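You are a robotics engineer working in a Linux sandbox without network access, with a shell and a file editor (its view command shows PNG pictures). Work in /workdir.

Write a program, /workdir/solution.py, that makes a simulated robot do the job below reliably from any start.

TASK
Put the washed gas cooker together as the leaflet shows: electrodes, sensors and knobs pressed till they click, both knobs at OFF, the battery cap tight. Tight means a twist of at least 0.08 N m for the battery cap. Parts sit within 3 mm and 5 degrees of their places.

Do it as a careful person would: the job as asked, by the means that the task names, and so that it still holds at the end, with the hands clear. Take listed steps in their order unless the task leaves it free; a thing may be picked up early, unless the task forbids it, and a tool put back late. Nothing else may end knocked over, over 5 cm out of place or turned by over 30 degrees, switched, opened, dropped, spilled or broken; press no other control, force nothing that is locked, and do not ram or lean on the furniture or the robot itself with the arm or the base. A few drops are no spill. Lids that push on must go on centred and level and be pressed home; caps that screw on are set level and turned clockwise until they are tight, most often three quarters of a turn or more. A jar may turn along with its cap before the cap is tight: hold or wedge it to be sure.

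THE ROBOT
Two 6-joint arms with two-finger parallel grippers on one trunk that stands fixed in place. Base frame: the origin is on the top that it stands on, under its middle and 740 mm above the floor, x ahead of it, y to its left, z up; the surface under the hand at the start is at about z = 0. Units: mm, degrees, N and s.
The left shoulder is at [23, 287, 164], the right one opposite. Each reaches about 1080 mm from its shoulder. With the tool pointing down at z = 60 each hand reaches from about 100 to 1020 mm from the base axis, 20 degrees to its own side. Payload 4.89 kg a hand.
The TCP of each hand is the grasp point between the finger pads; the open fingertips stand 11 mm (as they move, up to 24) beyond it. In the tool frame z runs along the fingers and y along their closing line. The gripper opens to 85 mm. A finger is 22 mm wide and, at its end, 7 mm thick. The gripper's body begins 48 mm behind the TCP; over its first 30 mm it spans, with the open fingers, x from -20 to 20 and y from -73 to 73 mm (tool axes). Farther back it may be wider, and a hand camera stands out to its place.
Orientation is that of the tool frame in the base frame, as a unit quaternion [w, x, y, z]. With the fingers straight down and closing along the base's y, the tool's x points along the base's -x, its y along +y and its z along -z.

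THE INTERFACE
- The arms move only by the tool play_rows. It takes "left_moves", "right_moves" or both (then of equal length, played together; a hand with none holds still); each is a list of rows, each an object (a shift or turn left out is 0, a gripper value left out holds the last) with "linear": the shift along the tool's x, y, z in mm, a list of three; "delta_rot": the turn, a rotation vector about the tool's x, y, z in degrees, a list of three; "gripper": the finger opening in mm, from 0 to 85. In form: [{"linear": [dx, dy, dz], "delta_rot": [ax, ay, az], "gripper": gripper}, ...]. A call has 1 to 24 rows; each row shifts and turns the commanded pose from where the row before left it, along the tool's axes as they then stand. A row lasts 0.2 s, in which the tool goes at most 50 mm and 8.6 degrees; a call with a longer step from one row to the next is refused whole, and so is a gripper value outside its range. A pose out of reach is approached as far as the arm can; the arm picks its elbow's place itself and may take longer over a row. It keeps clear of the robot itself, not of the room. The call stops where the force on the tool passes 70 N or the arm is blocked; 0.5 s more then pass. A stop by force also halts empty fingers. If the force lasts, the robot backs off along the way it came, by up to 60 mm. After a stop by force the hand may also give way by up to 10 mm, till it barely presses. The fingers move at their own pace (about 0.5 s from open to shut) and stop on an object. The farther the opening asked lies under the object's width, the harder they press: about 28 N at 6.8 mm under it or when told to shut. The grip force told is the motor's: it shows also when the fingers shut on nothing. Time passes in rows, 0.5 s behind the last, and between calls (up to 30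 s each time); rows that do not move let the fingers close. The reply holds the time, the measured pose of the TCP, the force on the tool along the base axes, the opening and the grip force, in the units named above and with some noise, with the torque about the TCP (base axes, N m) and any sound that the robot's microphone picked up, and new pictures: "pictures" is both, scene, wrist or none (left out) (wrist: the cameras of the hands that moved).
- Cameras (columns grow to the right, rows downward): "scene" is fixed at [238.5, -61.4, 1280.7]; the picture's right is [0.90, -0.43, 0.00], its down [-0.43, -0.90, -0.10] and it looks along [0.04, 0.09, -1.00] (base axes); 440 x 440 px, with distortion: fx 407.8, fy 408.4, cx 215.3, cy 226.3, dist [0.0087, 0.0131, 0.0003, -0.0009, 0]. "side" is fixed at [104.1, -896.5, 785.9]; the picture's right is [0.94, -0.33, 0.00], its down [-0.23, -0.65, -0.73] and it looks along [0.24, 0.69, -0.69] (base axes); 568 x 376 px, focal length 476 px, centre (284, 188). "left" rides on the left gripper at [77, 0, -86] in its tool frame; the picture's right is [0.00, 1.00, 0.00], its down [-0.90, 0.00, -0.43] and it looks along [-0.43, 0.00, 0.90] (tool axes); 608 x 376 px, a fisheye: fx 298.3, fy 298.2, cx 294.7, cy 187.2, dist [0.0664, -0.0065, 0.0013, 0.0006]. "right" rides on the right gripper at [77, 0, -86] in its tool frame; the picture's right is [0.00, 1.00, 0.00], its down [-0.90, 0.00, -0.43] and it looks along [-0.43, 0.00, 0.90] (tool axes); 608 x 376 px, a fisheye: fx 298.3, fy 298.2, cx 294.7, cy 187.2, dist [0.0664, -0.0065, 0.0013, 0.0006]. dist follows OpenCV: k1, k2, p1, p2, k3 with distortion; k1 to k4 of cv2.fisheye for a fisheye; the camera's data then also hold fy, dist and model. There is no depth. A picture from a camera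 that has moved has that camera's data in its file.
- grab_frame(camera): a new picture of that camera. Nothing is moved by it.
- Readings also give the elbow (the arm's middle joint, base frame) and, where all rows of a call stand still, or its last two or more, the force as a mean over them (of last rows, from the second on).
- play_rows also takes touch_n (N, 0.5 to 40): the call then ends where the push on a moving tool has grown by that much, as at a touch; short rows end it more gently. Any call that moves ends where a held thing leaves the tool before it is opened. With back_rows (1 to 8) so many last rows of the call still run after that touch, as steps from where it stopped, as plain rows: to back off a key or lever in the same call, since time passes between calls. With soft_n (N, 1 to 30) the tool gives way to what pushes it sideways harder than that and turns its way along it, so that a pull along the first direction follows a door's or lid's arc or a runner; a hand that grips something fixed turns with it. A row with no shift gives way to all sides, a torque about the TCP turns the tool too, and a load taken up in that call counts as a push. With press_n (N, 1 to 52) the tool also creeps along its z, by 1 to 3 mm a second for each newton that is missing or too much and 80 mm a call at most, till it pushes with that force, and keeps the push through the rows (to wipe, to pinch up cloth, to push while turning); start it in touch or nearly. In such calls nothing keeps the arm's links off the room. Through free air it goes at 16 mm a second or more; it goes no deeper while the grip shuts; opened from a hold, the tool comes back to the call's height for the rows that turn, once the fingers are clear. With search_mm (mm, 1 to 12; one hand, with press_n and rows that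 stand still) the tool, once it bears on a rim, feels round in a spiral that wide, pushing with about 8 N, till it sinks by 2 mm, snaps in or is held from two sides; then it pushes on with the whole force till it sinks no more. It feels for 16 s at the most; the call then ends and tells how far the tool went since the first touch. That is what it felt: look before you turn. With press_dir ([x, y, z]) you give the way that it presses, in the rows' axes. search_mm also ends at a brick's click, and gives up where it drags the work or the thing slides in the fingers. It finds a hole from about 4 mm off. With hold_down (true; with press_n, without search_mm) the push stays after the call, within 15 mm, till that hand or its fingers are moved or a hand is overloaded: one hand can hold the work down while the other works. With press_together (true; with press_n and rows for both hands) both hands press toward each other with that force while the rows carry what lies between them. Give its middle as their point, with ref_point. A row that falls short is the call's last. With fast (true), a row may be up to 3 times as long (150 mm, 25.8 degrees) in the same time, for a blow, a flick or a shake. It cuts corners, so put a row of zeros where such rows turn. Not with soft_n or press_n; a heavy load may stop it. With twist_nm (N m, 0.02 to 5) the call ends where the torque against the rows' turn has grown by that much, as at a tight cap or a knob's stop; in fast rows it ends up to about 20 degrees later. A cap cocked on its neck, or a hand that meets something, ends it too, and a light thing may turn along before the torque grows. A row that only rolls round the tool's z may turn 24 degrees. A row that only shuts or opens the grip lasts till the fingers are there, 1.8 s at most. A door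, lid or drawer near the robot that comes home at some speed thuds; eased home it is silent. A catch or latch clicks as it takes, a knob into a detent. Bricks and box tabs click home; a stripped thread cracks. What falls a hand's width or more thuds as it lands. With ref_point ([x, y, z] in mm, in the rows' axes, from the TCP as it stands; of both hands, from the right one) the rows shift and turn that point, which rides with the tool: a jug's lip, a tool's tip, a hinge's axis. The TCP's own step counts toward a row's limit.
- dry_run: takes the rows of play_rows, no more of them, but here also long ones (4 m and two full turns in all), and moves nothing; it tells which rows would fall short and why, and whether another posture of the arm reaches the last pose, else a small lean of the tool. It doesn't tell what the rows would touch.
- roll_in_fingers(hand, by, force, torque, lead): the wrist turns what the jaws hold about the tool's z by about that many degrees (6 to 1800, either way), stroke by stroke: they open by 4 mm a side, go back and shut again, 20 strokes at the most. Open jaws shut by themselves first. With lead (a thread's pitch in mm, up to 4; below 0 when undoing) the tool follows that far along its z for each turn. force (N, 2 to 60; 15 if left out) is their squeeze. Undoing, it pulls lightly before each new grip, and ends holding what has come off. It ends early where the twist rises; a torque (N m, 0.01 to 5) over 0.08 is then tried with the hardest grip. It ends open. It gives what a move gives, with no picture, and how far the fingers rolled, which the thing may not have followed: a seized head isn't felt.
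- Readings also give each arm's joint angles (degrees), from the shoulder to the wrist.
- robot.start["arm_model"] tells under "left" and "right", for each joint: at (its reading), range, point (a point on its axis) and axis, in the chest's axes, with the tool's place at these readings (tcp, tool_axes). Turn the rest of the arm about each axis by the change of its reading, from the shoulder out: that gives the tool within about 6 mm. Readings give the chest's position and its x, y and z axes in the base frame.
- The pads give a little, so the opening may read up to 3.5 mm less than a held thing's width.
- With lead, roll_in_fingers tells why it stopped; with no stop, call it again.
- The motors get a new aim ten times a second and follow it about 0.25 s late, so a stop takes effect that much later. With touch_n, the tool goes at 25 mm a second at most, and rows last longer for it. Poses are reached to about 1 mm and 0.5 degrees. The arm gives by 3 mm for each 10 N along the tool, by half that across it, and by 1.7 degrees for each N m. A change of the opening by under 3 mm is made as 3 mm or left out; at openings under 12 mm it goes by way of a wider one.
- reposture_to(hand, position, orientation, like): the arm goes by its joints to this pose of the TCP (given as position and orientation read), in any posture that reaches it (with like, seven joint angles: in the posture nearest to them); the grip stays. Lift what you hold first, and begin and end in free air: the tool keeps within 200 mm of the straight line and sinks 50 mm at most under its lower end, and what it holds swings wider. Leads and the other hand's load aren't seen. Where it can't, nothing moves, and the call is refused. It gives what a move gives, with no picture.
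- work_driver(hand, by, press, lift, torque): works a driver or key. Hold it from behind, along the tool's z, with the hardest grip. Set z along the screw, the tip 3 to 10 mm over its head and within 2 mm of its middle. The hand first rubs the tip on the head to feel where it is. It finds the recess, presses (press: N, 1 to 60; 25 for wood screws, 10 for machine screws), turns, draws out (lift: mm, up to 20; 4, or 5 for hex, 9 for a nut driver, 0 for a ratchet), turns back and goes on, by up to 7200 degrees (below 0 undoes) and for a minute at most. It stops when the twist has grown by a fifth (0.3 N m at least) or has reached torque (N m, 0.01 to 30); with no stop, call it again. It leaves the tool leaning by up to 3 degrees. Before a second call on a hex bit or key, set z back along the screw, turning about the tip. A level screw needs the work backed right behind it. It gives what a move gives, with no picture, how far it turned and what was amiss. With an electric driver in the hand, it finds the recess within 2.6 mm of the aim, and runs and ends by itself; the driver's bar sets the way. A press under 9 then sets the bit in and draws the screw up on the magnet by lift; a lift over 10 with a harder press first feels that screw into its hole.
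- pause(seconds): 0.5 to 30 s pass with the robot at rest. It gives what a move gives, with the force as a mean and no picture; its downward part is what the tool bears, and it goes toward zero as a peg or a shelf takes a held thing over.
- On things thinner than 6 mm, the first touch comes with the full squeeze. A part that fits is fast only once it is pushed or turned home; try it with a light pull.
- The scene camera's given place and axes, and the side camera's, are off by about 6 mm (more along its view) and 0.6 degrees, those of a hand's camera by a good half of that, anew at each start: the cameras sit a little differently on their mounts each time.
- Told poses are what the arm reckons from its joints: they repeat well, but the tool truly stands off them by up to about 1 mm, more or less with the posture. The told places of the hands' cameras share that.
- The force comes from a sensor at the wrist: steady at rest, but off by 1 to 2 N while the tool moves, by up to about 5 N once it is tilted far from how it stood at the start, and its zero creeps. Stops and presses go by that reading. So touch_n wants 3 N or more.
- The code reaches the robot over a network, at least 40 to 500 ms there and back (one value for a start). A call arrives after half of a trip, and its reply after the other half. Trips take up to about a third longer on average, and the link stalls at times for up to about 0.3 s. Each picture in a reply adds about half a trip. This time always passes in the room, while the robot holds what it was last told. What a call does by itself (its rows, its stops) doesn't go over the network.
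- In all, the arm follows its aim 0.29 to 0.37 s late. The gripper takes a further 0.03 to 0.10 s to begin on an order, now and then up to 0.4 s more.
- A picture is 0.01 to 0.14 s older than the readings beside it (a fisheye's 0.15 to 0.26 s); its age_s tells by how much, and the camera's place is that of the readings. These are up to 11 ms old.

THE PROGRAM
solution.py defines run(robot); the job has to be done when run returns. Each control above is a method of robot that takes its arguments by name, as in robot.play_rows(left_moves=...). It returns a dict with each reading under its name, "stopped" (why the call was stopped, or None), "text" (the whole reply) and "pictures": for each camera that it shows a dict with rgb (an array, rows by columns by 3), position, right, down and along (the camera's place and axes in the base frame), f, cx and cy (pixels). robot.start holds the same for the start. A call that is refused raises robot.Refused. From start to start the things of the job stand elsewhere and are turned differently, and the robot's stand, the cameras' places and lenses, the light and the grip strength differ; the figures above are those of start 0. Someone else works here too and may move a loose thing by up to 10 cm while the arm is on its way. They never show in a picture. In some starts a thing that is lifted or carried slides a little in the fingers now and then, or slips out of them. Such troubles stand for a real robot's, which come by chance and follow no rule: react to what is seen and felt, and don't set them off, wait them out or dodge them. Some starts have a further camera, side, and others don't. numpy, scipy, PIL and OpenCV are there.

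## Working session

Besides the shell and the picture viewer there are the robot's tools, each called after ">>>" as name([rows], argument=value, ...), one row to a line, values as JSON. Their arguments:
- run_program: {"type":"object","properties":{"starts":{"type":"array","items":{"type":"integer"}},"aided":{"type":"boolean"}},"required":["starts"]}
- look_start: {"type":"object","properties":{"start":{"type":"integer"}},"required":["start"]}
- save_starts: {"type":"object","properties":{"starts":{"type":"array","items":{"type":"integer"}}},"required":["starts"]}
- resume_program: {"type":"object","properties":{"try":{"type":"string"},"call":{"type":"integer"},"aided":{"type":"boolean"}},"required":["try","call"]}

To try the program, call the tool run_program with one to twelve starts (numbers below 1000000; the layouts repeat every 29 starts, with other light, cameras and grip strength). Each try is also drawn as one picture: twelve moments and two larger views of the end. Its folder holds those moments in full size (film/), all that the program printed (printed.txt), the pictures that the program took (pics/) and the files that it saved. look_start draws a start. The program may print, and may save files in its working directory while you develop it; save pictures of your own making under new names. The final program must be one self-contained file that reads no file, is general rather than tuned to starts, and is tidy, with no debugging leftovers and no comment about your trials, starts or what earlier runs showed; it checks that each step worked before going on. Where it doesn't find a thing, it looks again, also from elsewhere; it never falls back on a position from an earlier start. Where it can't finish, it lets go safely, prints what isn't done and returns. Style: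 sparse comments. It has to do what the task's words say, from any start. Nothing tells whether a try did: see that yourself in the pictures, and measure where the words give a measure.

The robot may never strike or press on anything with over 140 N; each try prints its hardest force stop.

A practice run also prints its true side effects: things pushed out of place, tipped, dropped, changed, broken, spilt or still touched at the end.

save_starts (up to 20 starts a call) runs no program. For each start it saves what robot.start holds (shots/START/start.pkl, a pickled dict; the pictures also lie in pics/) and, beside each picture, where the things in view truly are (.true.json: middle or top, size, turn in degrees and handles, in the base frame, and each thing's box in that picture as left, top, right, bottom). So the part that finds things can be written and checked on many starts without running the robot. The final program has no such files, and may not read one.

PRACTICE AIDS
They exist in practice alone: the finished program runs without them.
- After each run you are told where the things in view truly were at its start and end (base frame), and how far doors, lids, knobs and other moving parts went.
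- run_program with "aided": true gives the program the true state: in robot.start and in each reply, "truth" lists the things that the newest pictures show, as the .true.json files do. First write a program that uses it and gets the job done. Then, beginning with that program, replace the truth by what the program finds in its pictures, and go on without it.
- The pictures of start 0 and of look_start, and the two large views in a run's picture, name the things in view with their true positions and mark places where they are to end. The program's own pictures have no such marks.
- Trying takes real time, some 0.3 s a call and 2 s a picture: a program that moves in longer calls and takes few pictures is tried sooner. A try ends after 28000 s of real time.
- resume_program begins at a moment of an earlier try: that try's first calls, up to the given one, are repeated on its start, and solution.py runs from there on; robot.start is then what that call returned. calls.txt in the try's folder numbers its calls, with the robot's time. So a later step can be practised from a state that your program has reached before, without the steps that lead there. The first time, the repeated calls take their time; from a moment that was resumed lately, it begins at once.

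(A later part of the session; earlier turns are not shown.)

>>> run_program(starts=[93,94,96,97,98,99,101,102,103,109,115,106])

```text
start 93: the program ran to its end; ended at 1116 s after 339 calls; force stops 0; side effects: none; picture: runs/024_start93/film.png
truly, at the start (base frame, mm): gas cooker body middle [446.0, -100.0, 43.0], turned -90.0 degrees; large spill ring middle [117.0, 145.0, 8.0], turned -111.0 degrees; large burner head middle [420.0, -678.0, 10.0], turned -2.0 degrees; large flame ring middle [448.0, 415.0, 6.0], turned -70.0 degrees; large burner cap middle [428.0, -580.0, 7.0], turned 72.0 degrees; pan support middle [568.0, 251.0, 30.0], turned -115.0 degrees; knob bezel middle [290.0, 253.0, 4.0], turned 117.0 degrees; small spill ring middle [235.0, -484.0, 8.0], turned 140.0 degrees; small burner head middle [161.0, 313.0, 10.0], turned 75.0 degrees; small flame ring middle [133.0, -619.0, 6.0], turned -7.0 degrees; small burner cap middle [416.0, 202.0, 7.0], turned 93.0 degrees; pan support middle [615.0, -470.0, 30.0], turned 158.0 degrees; knob bezel middle [393.0, -467.0, 4.0], turned 166.0 degrees; ignition battery middle [192.0, -146.0, 25.0], turned 174.0 degrees; white spark electrode middle [109.0, -68.0, 5.0], turned -65.0 degrees; copper flame sensor middle [95.0, -135.0, 5.0], turned 144.0 degrees
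truly, at the end (base frame, mm): gas cooker body middle [446.0, -100.0, 43.0], turned -90.0 degrees; large spill ring middle [477.0, 2.0, 70.0], turned 159.0 degrees; large burner head middle [477.0, 4.0, 78.0], turned 74.0 degrees; large flame ring middle [477.0, 3.0, 89.0], turned 5.0 degrees; large burner cap middle [477.0, 3.0, 96.0], turned 118.0 degrees; pan support middle [477.0, -204.0, 92.0], turned 180.0 degrees; knob bezel middle [354.0, -203.0, 66.0], turned 72.0 degrees; small spill ring middle [476.0, -204.0, 70.0], turned 81.0 degrees; small burner head middle [477.0, -203.0, 78.0], turned -75.0 degrees; small flame ring middle [477.0, -203.0, 89.0], turned 83.0 degrees; small burner cap middle [477.0, -203.0, 96.0], turned 48.0 degrees; pan support middle [477.0, 3.0, 92.0], turned -180.0 degrees; knob bezel middle [353.0, 3.0, 66.0], turned -118.0 degrees; ignition battery middle [353.0, -100.0, 57.0], turned 160.0 degrees; white spark electrode middle [499.0, -181.0, 86.0], turned -178.0 degrees; copper flame sensor middle [499.0, -225.0, 86.0], turned -119.0 degrees
seated 20 retries 6 drops 0 0 skipped []

start 94: the program ran to its end; ended at 2743 s after 588 calls; force stops 0; side effects: none; picture: runs/024_start94/film.png
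truly, at the start (base frame, mm): gas cooker body middle [449.0, 5.0, 43.0], turned -90.0 degrees; large spill ring middle [368.0, 315.0, 8.0], turned -87.0 degrees; large burner head middle [204.0, -282.0, 10.0], turned 20.0 degrees; large flame ring middle [203.0, 362.0, 6.0], turned 16.0 degrees; large burner cap middle [512.0, -396.0, 7.0], turned -104.0 degrees; pan support middle [636.0, 348.0, 30.0], turned 103.0 degrees; knob bezel middle [138.0, 77.0, 4.0], turned 108.0 degrees; small spill ring middle [349.0, -408.0, 8.0], turned 127.0 degrees; small burner head middle [435.0, 433.0, 10.0], turned -157.0 degrees; small flame ring middle [334.0, -541.0, 6.0], turned -50.0 degrees; small burner cap middle [320.0, 436.0, 7.0], turned -123.0 degrees; pan support middle [691.0, -356.0, 30.0], turned -55.0 degrees; knob bezel middle [518.0, -276.0, 4.0], turned 14.0 degrees; ignition battery middle [279.0, -71.0, 25.0], turned -132.0 degrees; white spark electrode middle [266.0, 145.0, 5.0], turned -101.0 degrees; copper flame sensor middle [129.0, 6.0, 5.0], turned -78.0 degrees
truly, at the end (base frame, mm): gas cooker body middle [449.0, 5.0, 43.0], turned -90.0 degrees; large spill ring middle [480.0, 107.0, 70.0], turned -177.0 degrees; large burner head middle [480.0, 108.0, 78.0], turned -10.0 degrees; large flame ring middle [480.0, 108.0, 89.0], turned -1.0 degrees; large burner cap middle [481.0, 108.0, 96.0], turned -44.0 degrees; pan support middle [636.0, 348.0, 30.0], turned 103.0 degrees; knob bezel middle [138.0, 77.0, 4.0], turned 108.0 degrees; small spill ring middle [479.0, -97.0, 70.0], turned 127.0 degrees; small burner head middle [480.0, -98.0, 78.0], turned -98.0 degrees; small flame ring middle [480.0, -99.0, 89.0], turned -141.0 degrees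; small burner cap middle [460.0, -73.0, 88.0], turned -138.0 degrees; pan support middle [691.0, -356.0, 30.0], turned -55.0 degrees; knob bezel middle [518.0, -276.0, 4.0], turned 14.0 degrees; ignition battery middle [279.0, -71.0, 25.0], turned -132.0 degrees; gas knob middle [152.0, 221.0, 12.0], turned -61.0 degrees; gas knob middle [315.0, -262.0, 12.0], turned -145.0 degrees
TIME UP at 11 small burner cap
seated 11 retries 9 drops 1 0 skipped []

start 96: the program ran to its end; ended at 1155 s after 357 calls; force stops 0; side effects: none; picture: runs/024_start96/film.png
truly, at the start (base frame, mm): gas cooker body middle [446.0, 500.0, 43.0], turned -90.0 degrees; large spill ring middle [304.0, 818.0, 8.0], turned 177.0 degrees; large burner head middle [236.0, 99.0, 10.0], turned 12.0 degrees; large flame ring middle [355.0, 981.0, 6.0], turned -10.0 degrees; large burner cap middle [382.0, 58.0, 7.0], turned 80.0 degrees; pan support middle [572.0, 825.0, 30.0], turned 97.0 degrees; knob bezel middle [84.0, 798.0, 4.0], turned -176.0 degrees; small spill ring middle [347.0, 202.0, 8.0], turned -94.0 degrees; small burner head middle [168.0, 1009.0, 10.0], turned -151.0 degrees; small flame ring middle [84.0, 192.0, 6.0], turned -59.0 degrees; small burner cap middle [443.0, 992.0, 7.0], turned -57.0 degrees; pan support middle [543.0, 165.0, 30.0], turned -150.0 degrees; knob bezel middle [365.0, -41.0, 4.0], turned -41.0 degrees; ignition battery middle [110.0, 580.0, 25.0], turned 16.0 degrees; white spark electrode middle [176.0, 543.0, 5.0], turned 76.0 degrees; copper flame sensor middle [166.0, 478.0, 5.0], turned 90.0 degrees
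truly, at the end (base frame, mm): gas cooker body middle [446.0, 500.0, 43.0], turned -90.0 degrees; large spill ring middle [477.0, 602.0, 70.0], turned 87.0 degrees; large burner head middle [476.0, 603.0, 78.0], turned 57.0 degrees; large flame ring middle [476.0, 603.0, 89.0], turned -84.0 degrees; large burner cap middle [477.0, 603.0, 96.0], turned 111.0 degrees; pan support middle [478.0, 396.0, 92.0], turned 90.0 degrees; knob bezel middle [354.0, 603.0, 66.0], turned 124.0 degrees; small spill ring middle [477.0, 396.0, 70.0], turned -80.0 degrees; small burner head middle [477.0, 397.0, 78.0], turned 119.0 degrees; small flame ring middle [477.0, 397.0, 89.0], turned -14.0 degrees; small burner cap middle [478.0, 397.0, 96.0], turned -117.0 degrees; pan support middle [478.0, 603.0, 92.0], turned -90.0 degrees; knob bezel middle [353.0, 397.0, 66.0], turned -177.0 degrees; white spark electrode middle [499.0, 419.0, 86.0], turned 130.0 degrees; copper flame sensor middle [499.0, 375.0, 86.0], turned 147.0 degrees; gas knob middle [354.0, 397.0, 83.0], turned -90.0 degrees
seated 20 retries 10 drops 1 0 skipped []

start 97: the program ran to its end; ended at 1114 s after 365 calls; force stops 0; side effects: none; picture: runs/024_start97/film.png
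truly, at the start (base frame, mm): gas cooker body middle [456.0, -105.0, 43.0], turned -92.0 degrees; large spill ring middle [119.0, 238.0, 8.0], turned -87.0 degrees; large burner head middle [308.0, -619.0, 10.0], turned -112.0 degrees; large flame ring middle [260.0, 103.0, 6.0], turned 0.0 degrees; large burner cap middle [556.0, -586.0, 7.0], turned 91.0 degrees; pan support middle [576.0, 257.0, 30.0], turned 179.0 degrees; knob bezel middle [172.0, -166.0, 4.0], turned 169.0 degrees; small spill ring middle [322.0, -398.0, 8.0], turned -85.0 degrees; small burner head middle [237.0, 285.0, 10.0], turned -173.0 degrees; small flame ring middle [199.0, -494.0, 6.0], turned 5.0 degrees; small burner cap middle [424.0, 206.0, 7.0], turned 22.0 degrees; pan support middle [535.0, -427.0, 30.0], turned -94.0 degrees; knob bezel middle [116.0, -84.0, 4.0], turned 30.0 degrees; ignition battery middle [290.0, -133.0, 25.0], turned -35.0 degrees; white spark electrode middle [195.0, -91.0, 5.0], turned -173.0 degrees; copper flame sensor middle [266.0, -221.0, 5.0], turned 117.0 degrees
truly, at the end (base frame, mm): gas cooker body middle [456.0, -105.0, 43.0], turned -92.0 degrees; large spill ring middle [490.0, -3.0, 70.0], turned 93.0 degrees; large burner head middle [490.0, -3.0, 78.0], turned -8.0 degrees; large flame ring middle [491.0, -3.0, 89.0], turned 30.0 degrees; large burner cap middle [491.0, -3.0, 96.0], turned 120.0 degrees; pan support middle [484.0, -209.0, 92.0], turned 88.0 degrees; knob bezel middle [362.0, -205.0, 66.0], turned 152.0 degrees; small spill ring middle [485.0, -208.0, 70.0], turned -41.0 degrees; small burner head middle [485.0, -209.0, 78.0], turned -159.0 degrees; small flame ring middle [485.0, -209.0, 89.0], turned 34.0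 degrees; small burner cap middle [485.0, -209.0, 96.0], turned -24.0 degrees; pan support middle [490.0, -3.0, 92.0], turned -91.0 degrees; knob bezel middle [367.0, 1.0, 66.0], turned -2.0 degrees; ignition battery middle [364.0, -103.0, 57.0], turned -6.0 degrees; white spark electrode middle [507.0, -187.0, 86.0], turned -163.0 degrees; copper flame sensor middle [516.0, -31.0, 86.0], turned 63.0 degrees
seated 20 retries 8 drops 0 0 skipped []

start 98: the program ran to its end; ended at 1316 s after 388 calls; force stops 0; side effects: none; picture: runs/024_start98/film.png
truly, at the start (base frame, mm): gas cooker body middle [453.0, 195.0, 43.0], turned -89.0 degrees; large spill ring middle [315.0, 508.0, 8.0], turned -89.0 degrees; large burner head middle [91.0, -201.0, 10.0], turned 35.0 degrees; large flame ring middle [178.0, 498.0, 6.0], turned -52.0 degrees; large burner cap middle [392.0, -322.0, 7.0], turned 167.0 degrees; pan support middle [542.0, 594.0, 30.0], turned 161.0 degrees; knob bezel middle [122.0, 705.0, 4.0], turned 104.0 degrees; small spill ring middle [420.0, -117.0, 8.0], turned -80.0 degrees; small burner head middle [397.0, 685.0, 10.0], turned 40.0 degrees; small flame ring middle [254.0, -274.0, 6.0], turned -119.0 degrees; small burner cap middle [250.0, 629.0, 7.0], turned 162.0 degrees; pan support middle [590.0, -180.0, 30.0], turned -80.0 degrees; knob bezel middle [178.0, -79.0, 4.0], turned 72.0 degrees; ignition battery middle [284.0, 132.0, 25.0], turned -174.0 degrees; white spark electrode middle [242.0, 332.0, 5.0], turned 39.0 degrees; copper flame sensor middle [97.0, 144.0, 4.0], turned 170.0 degrees
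truly, at the end (base frame, mm): gas cooker body middle [453.0, 195.0, 43.0], turned -89.0 degrees; large spill ring middle [482.0, 297.0, 70.0], turned -179.0 degrees; large burner head middle [482.0, 299.0, 78.0], turned -24.0 degrees; large flame ring middle [482.0, 299.0, 89.0], turned -66.0 degrees; large burner cap middle [481.0, 299.0, 96.0], turned -43.0 degrees; pan support middle [482.0, 299.0, 92.0], turned 91.0 degrees; knob bezel middle [359.0, 297.0, 66.0], turned 0.0 degrees; small spill ring middle [485.0, 92.0, 70.0], turned -64.0 degrees; small burner head middle [485.0, 92.0, 78.0], turned -19.0 degrees; small flame ring middle [485.0, 92.0, 89.0], turned -119.0 degrees; small burner cap middle [486.0, 93.0, 96.0], turned 88.0 degrees; pan support middle [485.0, 93.0, 92.0], turned 1.0 degrees; knob bezel middle [363.0, 90.0, 66.0], turned 102.0 degrees; ignition battery middle [360.0, 193.0, 57.0], turned -173.0 degrees; white spark electrode middle [507.0, 115.0, 86.0], turned 80.0 degrees; copper flame sensor middle [508.0, 71.0, 86.0], turned -66.0 degrees
seated 20 retries 7 drops 0 0 skipped []

start 99: the program ran to its end; ended at 1106 s after 353 calls; force stops 0; side effects: none; picture: runs/024_start99/film.png
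truly, at the start (base frame, mm): gas cooker body middle [446.0, 0.0, 43.0], turned -90.0 degrees; large spill ring middle [342.0, 323.0, 8.0], turned -94.0 degrees; large burner head middle [202.0, -373.0, 10.0], turned -62.0 degrees; large flame ring middle [275.0, 481.0, 6.0], turned -155.0 degrees; large burner cap middle [528.0, -455.0, 7.0], turned -156.0 degrees; pan support middle [558.0, 347.0, 30.0], turned 25.0 degrees; knob bezel middle [169.0, 234.0, 4.0], turned 105.0 degrees; small spill ring middle [327.0, -299.0, 8.0], turned -89.0 degrees; small burner head middle [190.0, 317.0, 10.0], turned -122.0 degrees; small flame ring middle [409.0, -491.0, 6.0], turned 42.0 degrees; small burner cap middle [374.0, 490.0, 7.0], turned 2.0 degrees; pan support middle [505.0, -316.0, 30.0], turned 91.0 degrees; knob bezel middle [370.0, -413.0, 4.0], turned 83.0 degrees; ignition battery middle [218.0, -134.0, 25.0], turned 24.0 degrees; white spark electrode middle [153.0, 54.0, 5.0], turned 120.0 degrees; copper flame sensor middle [111.0, 64.0, 5.0], turned 117.0 degrees
truly, at the end (base frame, mm): gas cooker body middle [446.0, 0.0, 43.0], turned -90.0 degrees; large spill ring middle [478.0, 104.0, 70.0], turned -169.0 degrees; large burner head middle [477.0, 102.0, 78.0], turned 88.0 degrees; large flame ring middle [477.0, 102.0, 89.0], turned 160.0 degrees; large burner cap middle [477.0, 102.0, 96.0], turned -141.0 degrees; pan support middle [477.0, 103.0, 92.0], turned 0.0 degrees; knob bezel middle [354.0, 103.0, 66.0], turned 120.0 degrees; small spill ring middle [477.0, -103.0, 70.0], turned -120.0 degrees; small burner head middle [477.0, -103.0, 78.0], turned -92.0 degrees; small flame ring middle [477.0, -104.0, 89.0], turned 86.0 degrees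; small burner cap middle [477.0, -104.0, 96.0], turned -28.0 degrees; pan support middle [477.0, -103.0, 92.0], turned -180.0 degrees; knob bezel middle [354.0, -103.0, 66.0], turned 98.0 degrees; ignition battery middle [353.0, 0.0, 57.0], turned 39.0 degrees; white spark electrode middle [504.0, 130.0, 86.0], turned 145.0 degrees; gas knob middle [354.0, 103.0, 83.0], turned -89.0 degrees
seated 20 retries 10 drops 0 0 skipped []

start 101: the program ran to its end; ended at 1099 s after 332 calls; force stops 0; side effects: none; picture: runs/024_start101/film.png
truly, at the start (base frame, mm): gas cooker body middle [462.0, 11.0, 43.0], turned -91.0 degrees; large spill ring middle [319.0, 368.0, 8.0], turned 22.0 degrees; large burner head middle [209.0, -288.0, 10.0], turned 153.0 degrees; large flame ring middle [311.0, 534.0, 6.0], turned 7.0 degrees; large burner cap middle [386.0, -372.0, 7.0], turned 74.0 degrees; pan support middle [602.0, 387.0, 30.0], turned 73.0 degrees; knob bezel middle [88.0, 198.0, 4.0], turned -141.0 degrees; small spill ring middle [207.0, -444.0, 8.0], turned -38.0 degrees; small burner head middle [195.0, 385.0, 10.0], turned -98.0 degrees; small flame ring middle [382.0, -497.0, 6.0], turned -82.0 degrees; small burner cap middle [462.0, 470.0, 7.0], turned 168.0 degrees; pan support middle [621.0, -345.0, 30.0], turned -167.0 degrees; knob bezel middle [160.0, -115.0, 4.0], turned -177.0 degrees; ignition battery middle [192.0, -9.0, 25.0], turned 46.0 degrees; white spark electrode middle [213.0, 130.0, 5.0], turned -124.0 degrees; copper flame sensor middle [217.0, -110.0, 5.0], turned -103.0 degrees
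truly, at the end (base frame, mm): gas cooker body middle [462.0, 11.0, 43.0], turned -91.0 degrees; large spill ring middle [494.0, 114.0, 70.0], turned -23.0 degrees; large burner head middle [494.0, 114.0, 78.0], turned 123.0 degrees; large flame ring middle [494.0, 113.0, 89.0], turned 7.0 degrees; large burner cap middle [494.0, 113.0, 96.0], turned 134.0 degrees; pan support middle [494.0, 115.0, 92.0], turned 89.0 degrees; knob bezel middle [369.0, -91.0, 66.0], turned -97.0 degrees; small spill ring middle [491.0, -93.0, 70.0], turned -9.0 degrees; small burner head middle [491.0, -92.0, 78.0], turned 82.0 degrees; small flame ring middle [492.0, -92.0, 89.0], turned 172.0 degrees; small burner cap middle [492.0, -93.0, 96.0], turned 137.0 degrees; pan support middle [492.0, -92.0, 92.0], turned 179.0 degrees; knob bezel middle [371.0, 116.0, 66.0], turned -178.0 degrees; ignition battery middle [369.0, 12.0, 57.0], turned 76.0 degrees; gas knob middle [371.0, 116.0, 83.0], turned -90.0 degrees; white spark electrode middle [514.0, -70.0, 86.0], turned 86.0 degrees
seated 20 retries 5 drops 0 0 skipped []

start 102: the program ran to its end; ended at 1073 s after 326 calls; force stops 0; side effects: none; picture: runs/024_start102/film.png
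truly, at the start (base frame, mm): gas cooker body middle [446.0, -100.0, 43.0], turned -90.0 degrees; large spill ring middle [384.0, 224.0, 8.0], turned -81.0 degrees; large burner head middle [95.0, -228.0, 10.0], turned -123.0 degrees; large flame ring middle [235.0, 374.0, 6.0], turned 135.0 degrees; large burner cap middle [538.0, -585.0, 7.0], turned -91.0 degrees; pan support middle [599.0, 243.0, 30.0], turned -97.0 degrees; knob bezel middle [132.0, -59.0, 4.0], turned 144.0 degrees; small spill ring middle [280.0, -603.0, 8.0], turned 12.0 degrees; small burner head middle [108.0, 229.0, 10.0], turned 28.0 degrees; small flame ring middle [234.0, -476.0, 6.0], turned 16.0 degrees; small burner cap middle [448.0, 391.0, 7.0], turned 127.0 degrees; pan support middle [426.0, -416.0, 30.0], turned -98.0 degrees; knob bezel middle [206.0, -373.0, 4.0], turned -103.0 degrees; ignition battery middle [281.0, -46.0, 25.0], turned -172.0 degrees; white spark electrode middle [172.0, 20.0, 5.0], turned -103.0 degrees; copper flame sensor middle [156.0, -127.0, 5.0], turned -136.0 degrees
truly, at the end (base frame, mm): gas cooker body middle [446.0, -100.0, 43.0], turned -90.0 degrees; large spill ring middle [478.0, 3.0, 70.0], turned -96.0 degrees; large burner head middle [477.0, 4.0, 78.0], turned 177.0 degrees; large flame ring middle [478.0, 4.0, 89.0], turned 165.0 degrees; large burner cap middle [478.0, 3.0, 96.0], turned -61.0 degrees; pan support middle [477.0, -203.0, 92.0], turned -180.0 degrees; knob bezel middle [355.0, 4.0, 66.0], turned 174.0 degrees; small spill ring middle [477.0, -203.0, 70.0], turned 115.0 degrees; small burner head middle [477.0, -203.0, 78.0], turned -122.0 degrees; small flame ring middle [477.0, -204.0, 89.0], turned 46.0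 degrees; small burner cap middle [477.0, -203.0, 96.0], turned 66.0 degrees; pan support middle [477.0, 3.0, 92.0], turned -90.0 degrees; knob bezel middle [354.0, -203.0, 66.0], turned 17.0 degrees; ignition battery middle [354.0, -100.0, 57.0], turned -142.0 degrees; white spark electrode middle [499.0, -181.0, 86.0], turned 50.0 degrees; copper flame sensor middle [504.0, -24.0, 86.0], turned 65.0 degrees
seated 20 retries 5 drops 1 0 skipped []

start 103: the program ran to its end; ended at 1284 s after 385 calls; force stops 0; side effects: none; picture: runs/024_start103/film.png
truly, at the start (base frame, mm): gas cooker body middle [460.0, 1.0, 43.0], turned -89.0 degrees; large spill ring middle [413.0, 338.0, 8.0], turned -67.0 degrees; large burner head middle [192.0, -367.0, 10.0], turned -124.0 degrees; large flame ring middle [153.0, 532.0, 6.0], turned 141.0 degrees; large burner cap middle [444.0, -506.0, 7.0], turned 175.0 degrees; pan support middle [610.0, 325.0, 30.0], turned 12.0 degrees; knob bezel middle [221.0, 351.0, 4.0], turned 14.0 degrees; small spill ring middle [398.0, -349.0, 8.0], turned -90.0 degrees; small burner head middle [132.0, 230.0, 10.0], turned -127.0 degrees; small flame ring middle [361.0, -486.0, 6.0], turned -63.0 degrees; small burner cap middle [567.0, 487.0, 7.0], turned 82.0 degrees; pan support middle [571.0, -345.0, 30.0], turned -21.0 degrees; knob bezel middle [166.0, -61.0, 4.0], turned -158.0 degrees; ignition battery middle [288.0, 50.0, 25.0], turned 121.0 degrees; white spark electrode middle [214.0, 84.0, 5.0], turned 110.0 degrees; copper flame sensor middle [177.0, -14.0, 4.0], turned -58.0 degrees
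truly, at the end (base frame, mm): gas cooker body middle [459.0, 1.0, 43.0], turned -89.0 degrees; large spill ring middle [489.0, 104.0, 70.0], turned -81.0 degrees; large burner head middle [489.0, 105.0, 78.0], turned 59.0 degrees; large flame ring middle [489.0, 105.0, 89.0], turned 143.0 degrees; large burner cap middle [489.0, 105.0, 96.0], turned -123.0 degrees; pan support middle [489.0, 104.0, 92.0], turned 1.0 degrees; knob bezel middle [369.0, -104.0, 66.0], turned -121.0 degrees; small spill ring middle [492.0, -102.0, 70.0], turned -43.0 degrees; small burner head middle [492.0, -101.0, 78.0], turned -82.0 degrees; small flame ring middle [493.0, -101.0, 89.0], turned -16.0 degrees; small burner cap middle [494.0, -101.0, 96.0], turned 128.0 degrees; pan support middle [493.0, -101.0, 92.0], turned 1.0 degrees; knob bezel middle [366.0, 103.0, 66.0], turned -171.0 degrees; ignition battery middle [368.0, -1.0, 57.0], turned 137.0 degrees; white spark electrode middle [514.0, -79.0, 86.0], turned 51.0 degrees; gas knob middle [366.0, 103.0, 83.0], turned -90.0 degrees
seated 20 retries 7 drops 1 0 skipped []

start 109: the program ran to its end; ended at 1188 s after 382 calls; force stops 0; side effects: none; picture: runs/024_start109/film.png
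truly, at the start (base frame, mm): gas cooker body middle [460.0, -117.0, 43.0], turned -90.0 degrees; large spill ring middle [161.0, 210.0, 8.0], turned 127.0 degrees; large burner head middle [298.0, -562.0, 10.0], turned 55.0 degrees; large flame ring middle [387.0, 413.0, 6.0], turned -141.0 degrees; large burner cap middle [501.0, -463.0, 7.0], turned -116.0 degrees; pan support middle [582.0, 238.0, 30.0], turned -91.0 degrees; knob bezel middle [131.0, 25.0, 4.0], turned 121.0 degrees; small spill ring middle [263.0, -434.0, 8.0], turned -160.0 degrees; small burner head middle [399.0, 272.0, 10.0], turned 119.0 degrees; small flame ring middle [159.0, -554.0, 6.0], turned 60.0 degrees; small burner cap middle [562.0, 413.0, 7.0], turned -6.0 degrees; pan support middle [677.0, -462.0, 30.0], turned 44.0 degrees; knob bezel middle [110.0, -193.0, 4.0], turned -60.0 degrees; ignition battery middle [149.0, -69.0, 25.0], turned 113.0 degrees; white spark electrode middle [277.0, -7.0, 5.0], turned 74.0 degrees; copper flame sensor middle [286.0, -108.0, 5.0], turned -120.0 degrees
truly, at the end (base frame, mm): gas cooker body middle [460.0, -116.0, 43.0], turned -90.0 degrees; large spill ring middle [492.0, -13.0, 70.0], turned 98.0 degrees; large burner head middle [492.0, -13.0, 78.0], turned 116.0 degrees; large flame ring middle [492.0, -13.0, 89.0], turned 158.0 degrees; large burner cap middle [493.0, -14.0, 96.0], turned -86.0 degrees; pan support middle [491.0, -221.0, 92.0], turned -91.0 degrees; knob bezel middle [368.0, -218.0, 66.0], turned 75.0 degrees; small spill ring middle [490.0, -220.0, 70.0], turned 141.0 degrees; small burner head middle [490.0, -220.0, 78.0], turned 59.0 degrees; small flame ring middle [490.0, -220.0, 89.0], turned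 104.0 degrees; small burner cap middle [490.0, -220.0, 96.0], turned -48.0 degrees; pan support middle [493.0, -14.0, 92.0], turned 90.0 degrees; knob bezel middle [369.0, -12.0, 66.0], turned -74.0 degrees; ignition battery middle [368.0, -116.0, 57.0], turned 83.0 degrees; gas knob middle [369.0, -13.0, 83.0], turned -90.0 degrees; white spark electrode middle [519.0, 13.0, 86.0], turned 55.0 degrees
seated 20 retries 9 drops 3 0 skipped []

start 115: the program ran to its end; ended at 1249 s after 356 calls; force stops 0; side effects: none; picture: runs/024_start115/film.png
truly, at the start (base frame, mm): gas cooker body middle [448.0, -81.0, 43.0], turned -92.0 degrees; large spill ring middle [318.0, 257.0, 8.0], turned -75.0 degrees; large burner head middle [272.0, -471.0, 10.0], turned -101.0 degrees; large flame ring middle [522.0, 224.0, 6.0], turned 146.0 degrees; large burner cap middle [380.0, -538.0, 7.0], turned -42.0 degrees; pan support middle [507.0, 381.0, 30.0], turned -98.0 degrees; knob bezel middle [193.0, 181.0, 4.0], turned 1.0 degrees; small spill ring middle [402.0, -392.0, 8.0], turned 92.0 degrees; small burner head middle [126.0, 285.0, 10.0], turned -93.0 degrees; small flame ring middle [399.0, -629.0, 6.0], turned 88.0 degrees; small burner cap middle [333.0, 454.0, 7.0], turned 160.0 degrees; pan support middle [622.0, -464.0, 30.0], turned -60.0 degrees; knob bezel middle [190.0, -409.0, 4.0], turned 99.0 degrees; ignition battery middle [141.0, -133.0, 25.0], turned -54.0 degrees; white spark electrode middle [260.0, 75.0, 5.0], turned 59.0 degrees; copper flame sensor middle [239.0, -139.0, 26.0], turned -89.0 degrees
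truly, at the end (base frame, mm): gas cooker body middle [448.0, -81.0, 43.0], turned -92.0 degrees; large spill ring middle [483.0, 22.0, 70.0], turned -153.0 degrees; large burner head middle [483.0, 21.0, 78.0], turned -73.0 degrees; large flame ring middle [483.0, 21.0, 89.0], turned 160.0 degrees; large burner cap middle [484.0, 21.0, 96.0], turned 2.0 degrees; pan support middle [476.0, -185.0, 92.0], turned 178.0 degrees; knob bezel middle [360.0, 26.0, 66.0], turned -61.0 degrees; small spill ring middle [476.0, -185.0, 70.0], turned 111.0 degrees; small burner head middle [475.0, -185.0, 78.0], turned 125.0 degrees; small flame ring middle [475.0, -185.0, 89.0], turned 100.0 degrees; small burner cap middle [476.0, -185.0, 96.0], turned -174.0 degrees; pan support middle [483.0, 22.0, 92.0], turned -2.0 degrees; knob bezel middle [353.0, -180.0, 66.0], turned -100.0 degrees; ignition battery middle [356.0, -77.0, 57.0], turned -73.0 degrees; white spark electrode middle [498.0, -163.0, 86.0], turned 76.0 degrees; copper flame sensor middle [509.0, -7.0, 86.0], turned -63.0 degrees
seated 20 retries 6 drops 2 0 skipped []

start 106: the program ran to its end; ended at 1240 s after 388 calls; force stops 0; side effects: none; picture: runs/024_start106/film.png
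truly, at the start (base frame, mm): gas cooker body middle [444.0, -3.0, 43.0], turned -89.0 degrees; large spill ring middle [350.0, 315.0, 8.0], turned -164.0 degrees; large burner head middle [350.0, -521.0, 10.0], turned 32.0 degrees; large flame ring middle [197.0, 443.0, 6.0], turned -2.0 degrees; large burner cap middle [477.0, -418.0, 7.0], turned 19.0 degrees; pan support middle [632.0, 318.0, 30.0], turned -168.0 degrees; knob bezel middle [184.0, 227.0, 4.0], turned 22.0 degrees; small spill ring middle [319.0, -342.0, 8.0], turned -93.0 degrees; small burner head middle [313.0, 460.0, 10.0], turned -96.0 degrees; small flame ring middle [195.0, -281.0, 6.0], turned -156.0 degrees; small burner cap middle [548.0, 480.0, 7.0], turned 81.0 degrees; pan support middle [666.0, -351.0, 30.0], turned -94.0 degrees; knob bezel middle [116.0, 36.0, 4.0], turned -33.0 degrees; ignition battery middle [258.0, -128.0, 25.0], turned 168.0 degrees; white spark electrode middle [278.0, 35.0, 5.0], turned 94.0 degrees; copper flame sensor middle [184.0, -46.0, 5.0], turned 73.0 degrees
truly, at the end (base frame, mm): gas cooker body middle [444.0, -3.0, 43.0], turned -89.0 degrees; large spill ring middle [474.0, 101.0, 70.0], turned -163.0 degrees; large burner head middle [473.0, 101.0, 78.0], turned 124.0 degrees; large flame ring middle [473.0, 101.0, 89.0], turned 14.0 degrees; large burner cap middle [474.0, 101.0, 96.0], turned 36.0 degrees; pan support middle [473.0, 101.0, 92.0], turned -179.0 degrees; knob bezel middle [354.0, -107.0, 66.0], turned 12.0 degrees; small spill ring middle [477.0, -105.0, 70.0], turned -62.0 degrees; small burner head middle [478.0, -105.0, 78.0], turned -139.0 degrees; small flame ring middle [479.0, -105.0, 89.0], turned 176.0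 degrees; small burner cap middle [479.0, -105.0, 96.0], turned 128.0 degrees; pan support middle [478.0, -105.0, 92.0], turned -89.0 degrees; knob bezel middle [349.0, 99.0, 66.0], turned -92.0 degrees; ignition battery middle [352.0, -5.0, 57.0], turned -176.0 degrees; copper flame sensor middle [501.0, 74.0, 86.0], turned 63.0 degrees; gas knob middle [350.0, 98.0, 83.0], turned -88.0 degrees
seated 20 retries 9 drops 0 0 skipped []
```

```bash
cd /workdir && python3 dev/story.py '024_start94*' 2>&1 | tail -80; ls runs | tail -15; wc -l src/*.py
```

```text
##### 024_start94
4 ring #125: Dr ok ex(480,107,69 t0 0.5) COMB(480,107,69 t0 0.49)
8 ring #180: Dl srch <it is not in the hand> | Dl ok
11 cap #229: Dl DROP | ex(473,50,82 t0 0.15) COMB COMB(651,302,40 t90 0.15) COMB(762,-330,32 t61 0.15) ex(574,94,87 t95 0.21) COMB(540,104,98 t101 0.17) ex(539,-97,85 t15 0.15) srch! COMB COMB(508,623,18 t127 0.39) COMB(225,627,23 t109 0.26) COMB(176,627,23 t106 0.22) COMB(350,626,23 t112 0.25) <it had to be sought> | ex(425,628,20 t110 0.26) COMB(400,631,20 t101 0.21) COMB COMB(467,629,20 t109 0.24) COMB(146,628,19 t111 0.29) CO
023_start68
023_start71
023_start73
024_start101
024_start102
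024_start103
024_start106
024_start109
024_start115
024_start93
024_start94
024_start96
024_start97
024_start98
024_start99
    93 src/a_geom.py
   206 src/b_arm.py
   208 src/c_view.py
   475 src/d_parts.py
   194 src/e_find.py
   157 src/f_hand.py
   107 src/g_bench.py
   208 src/h_scout.py
   216 src/hh_track.py
   162 src/i_plan.py
   385 src/j_job.py
  2411 total
```

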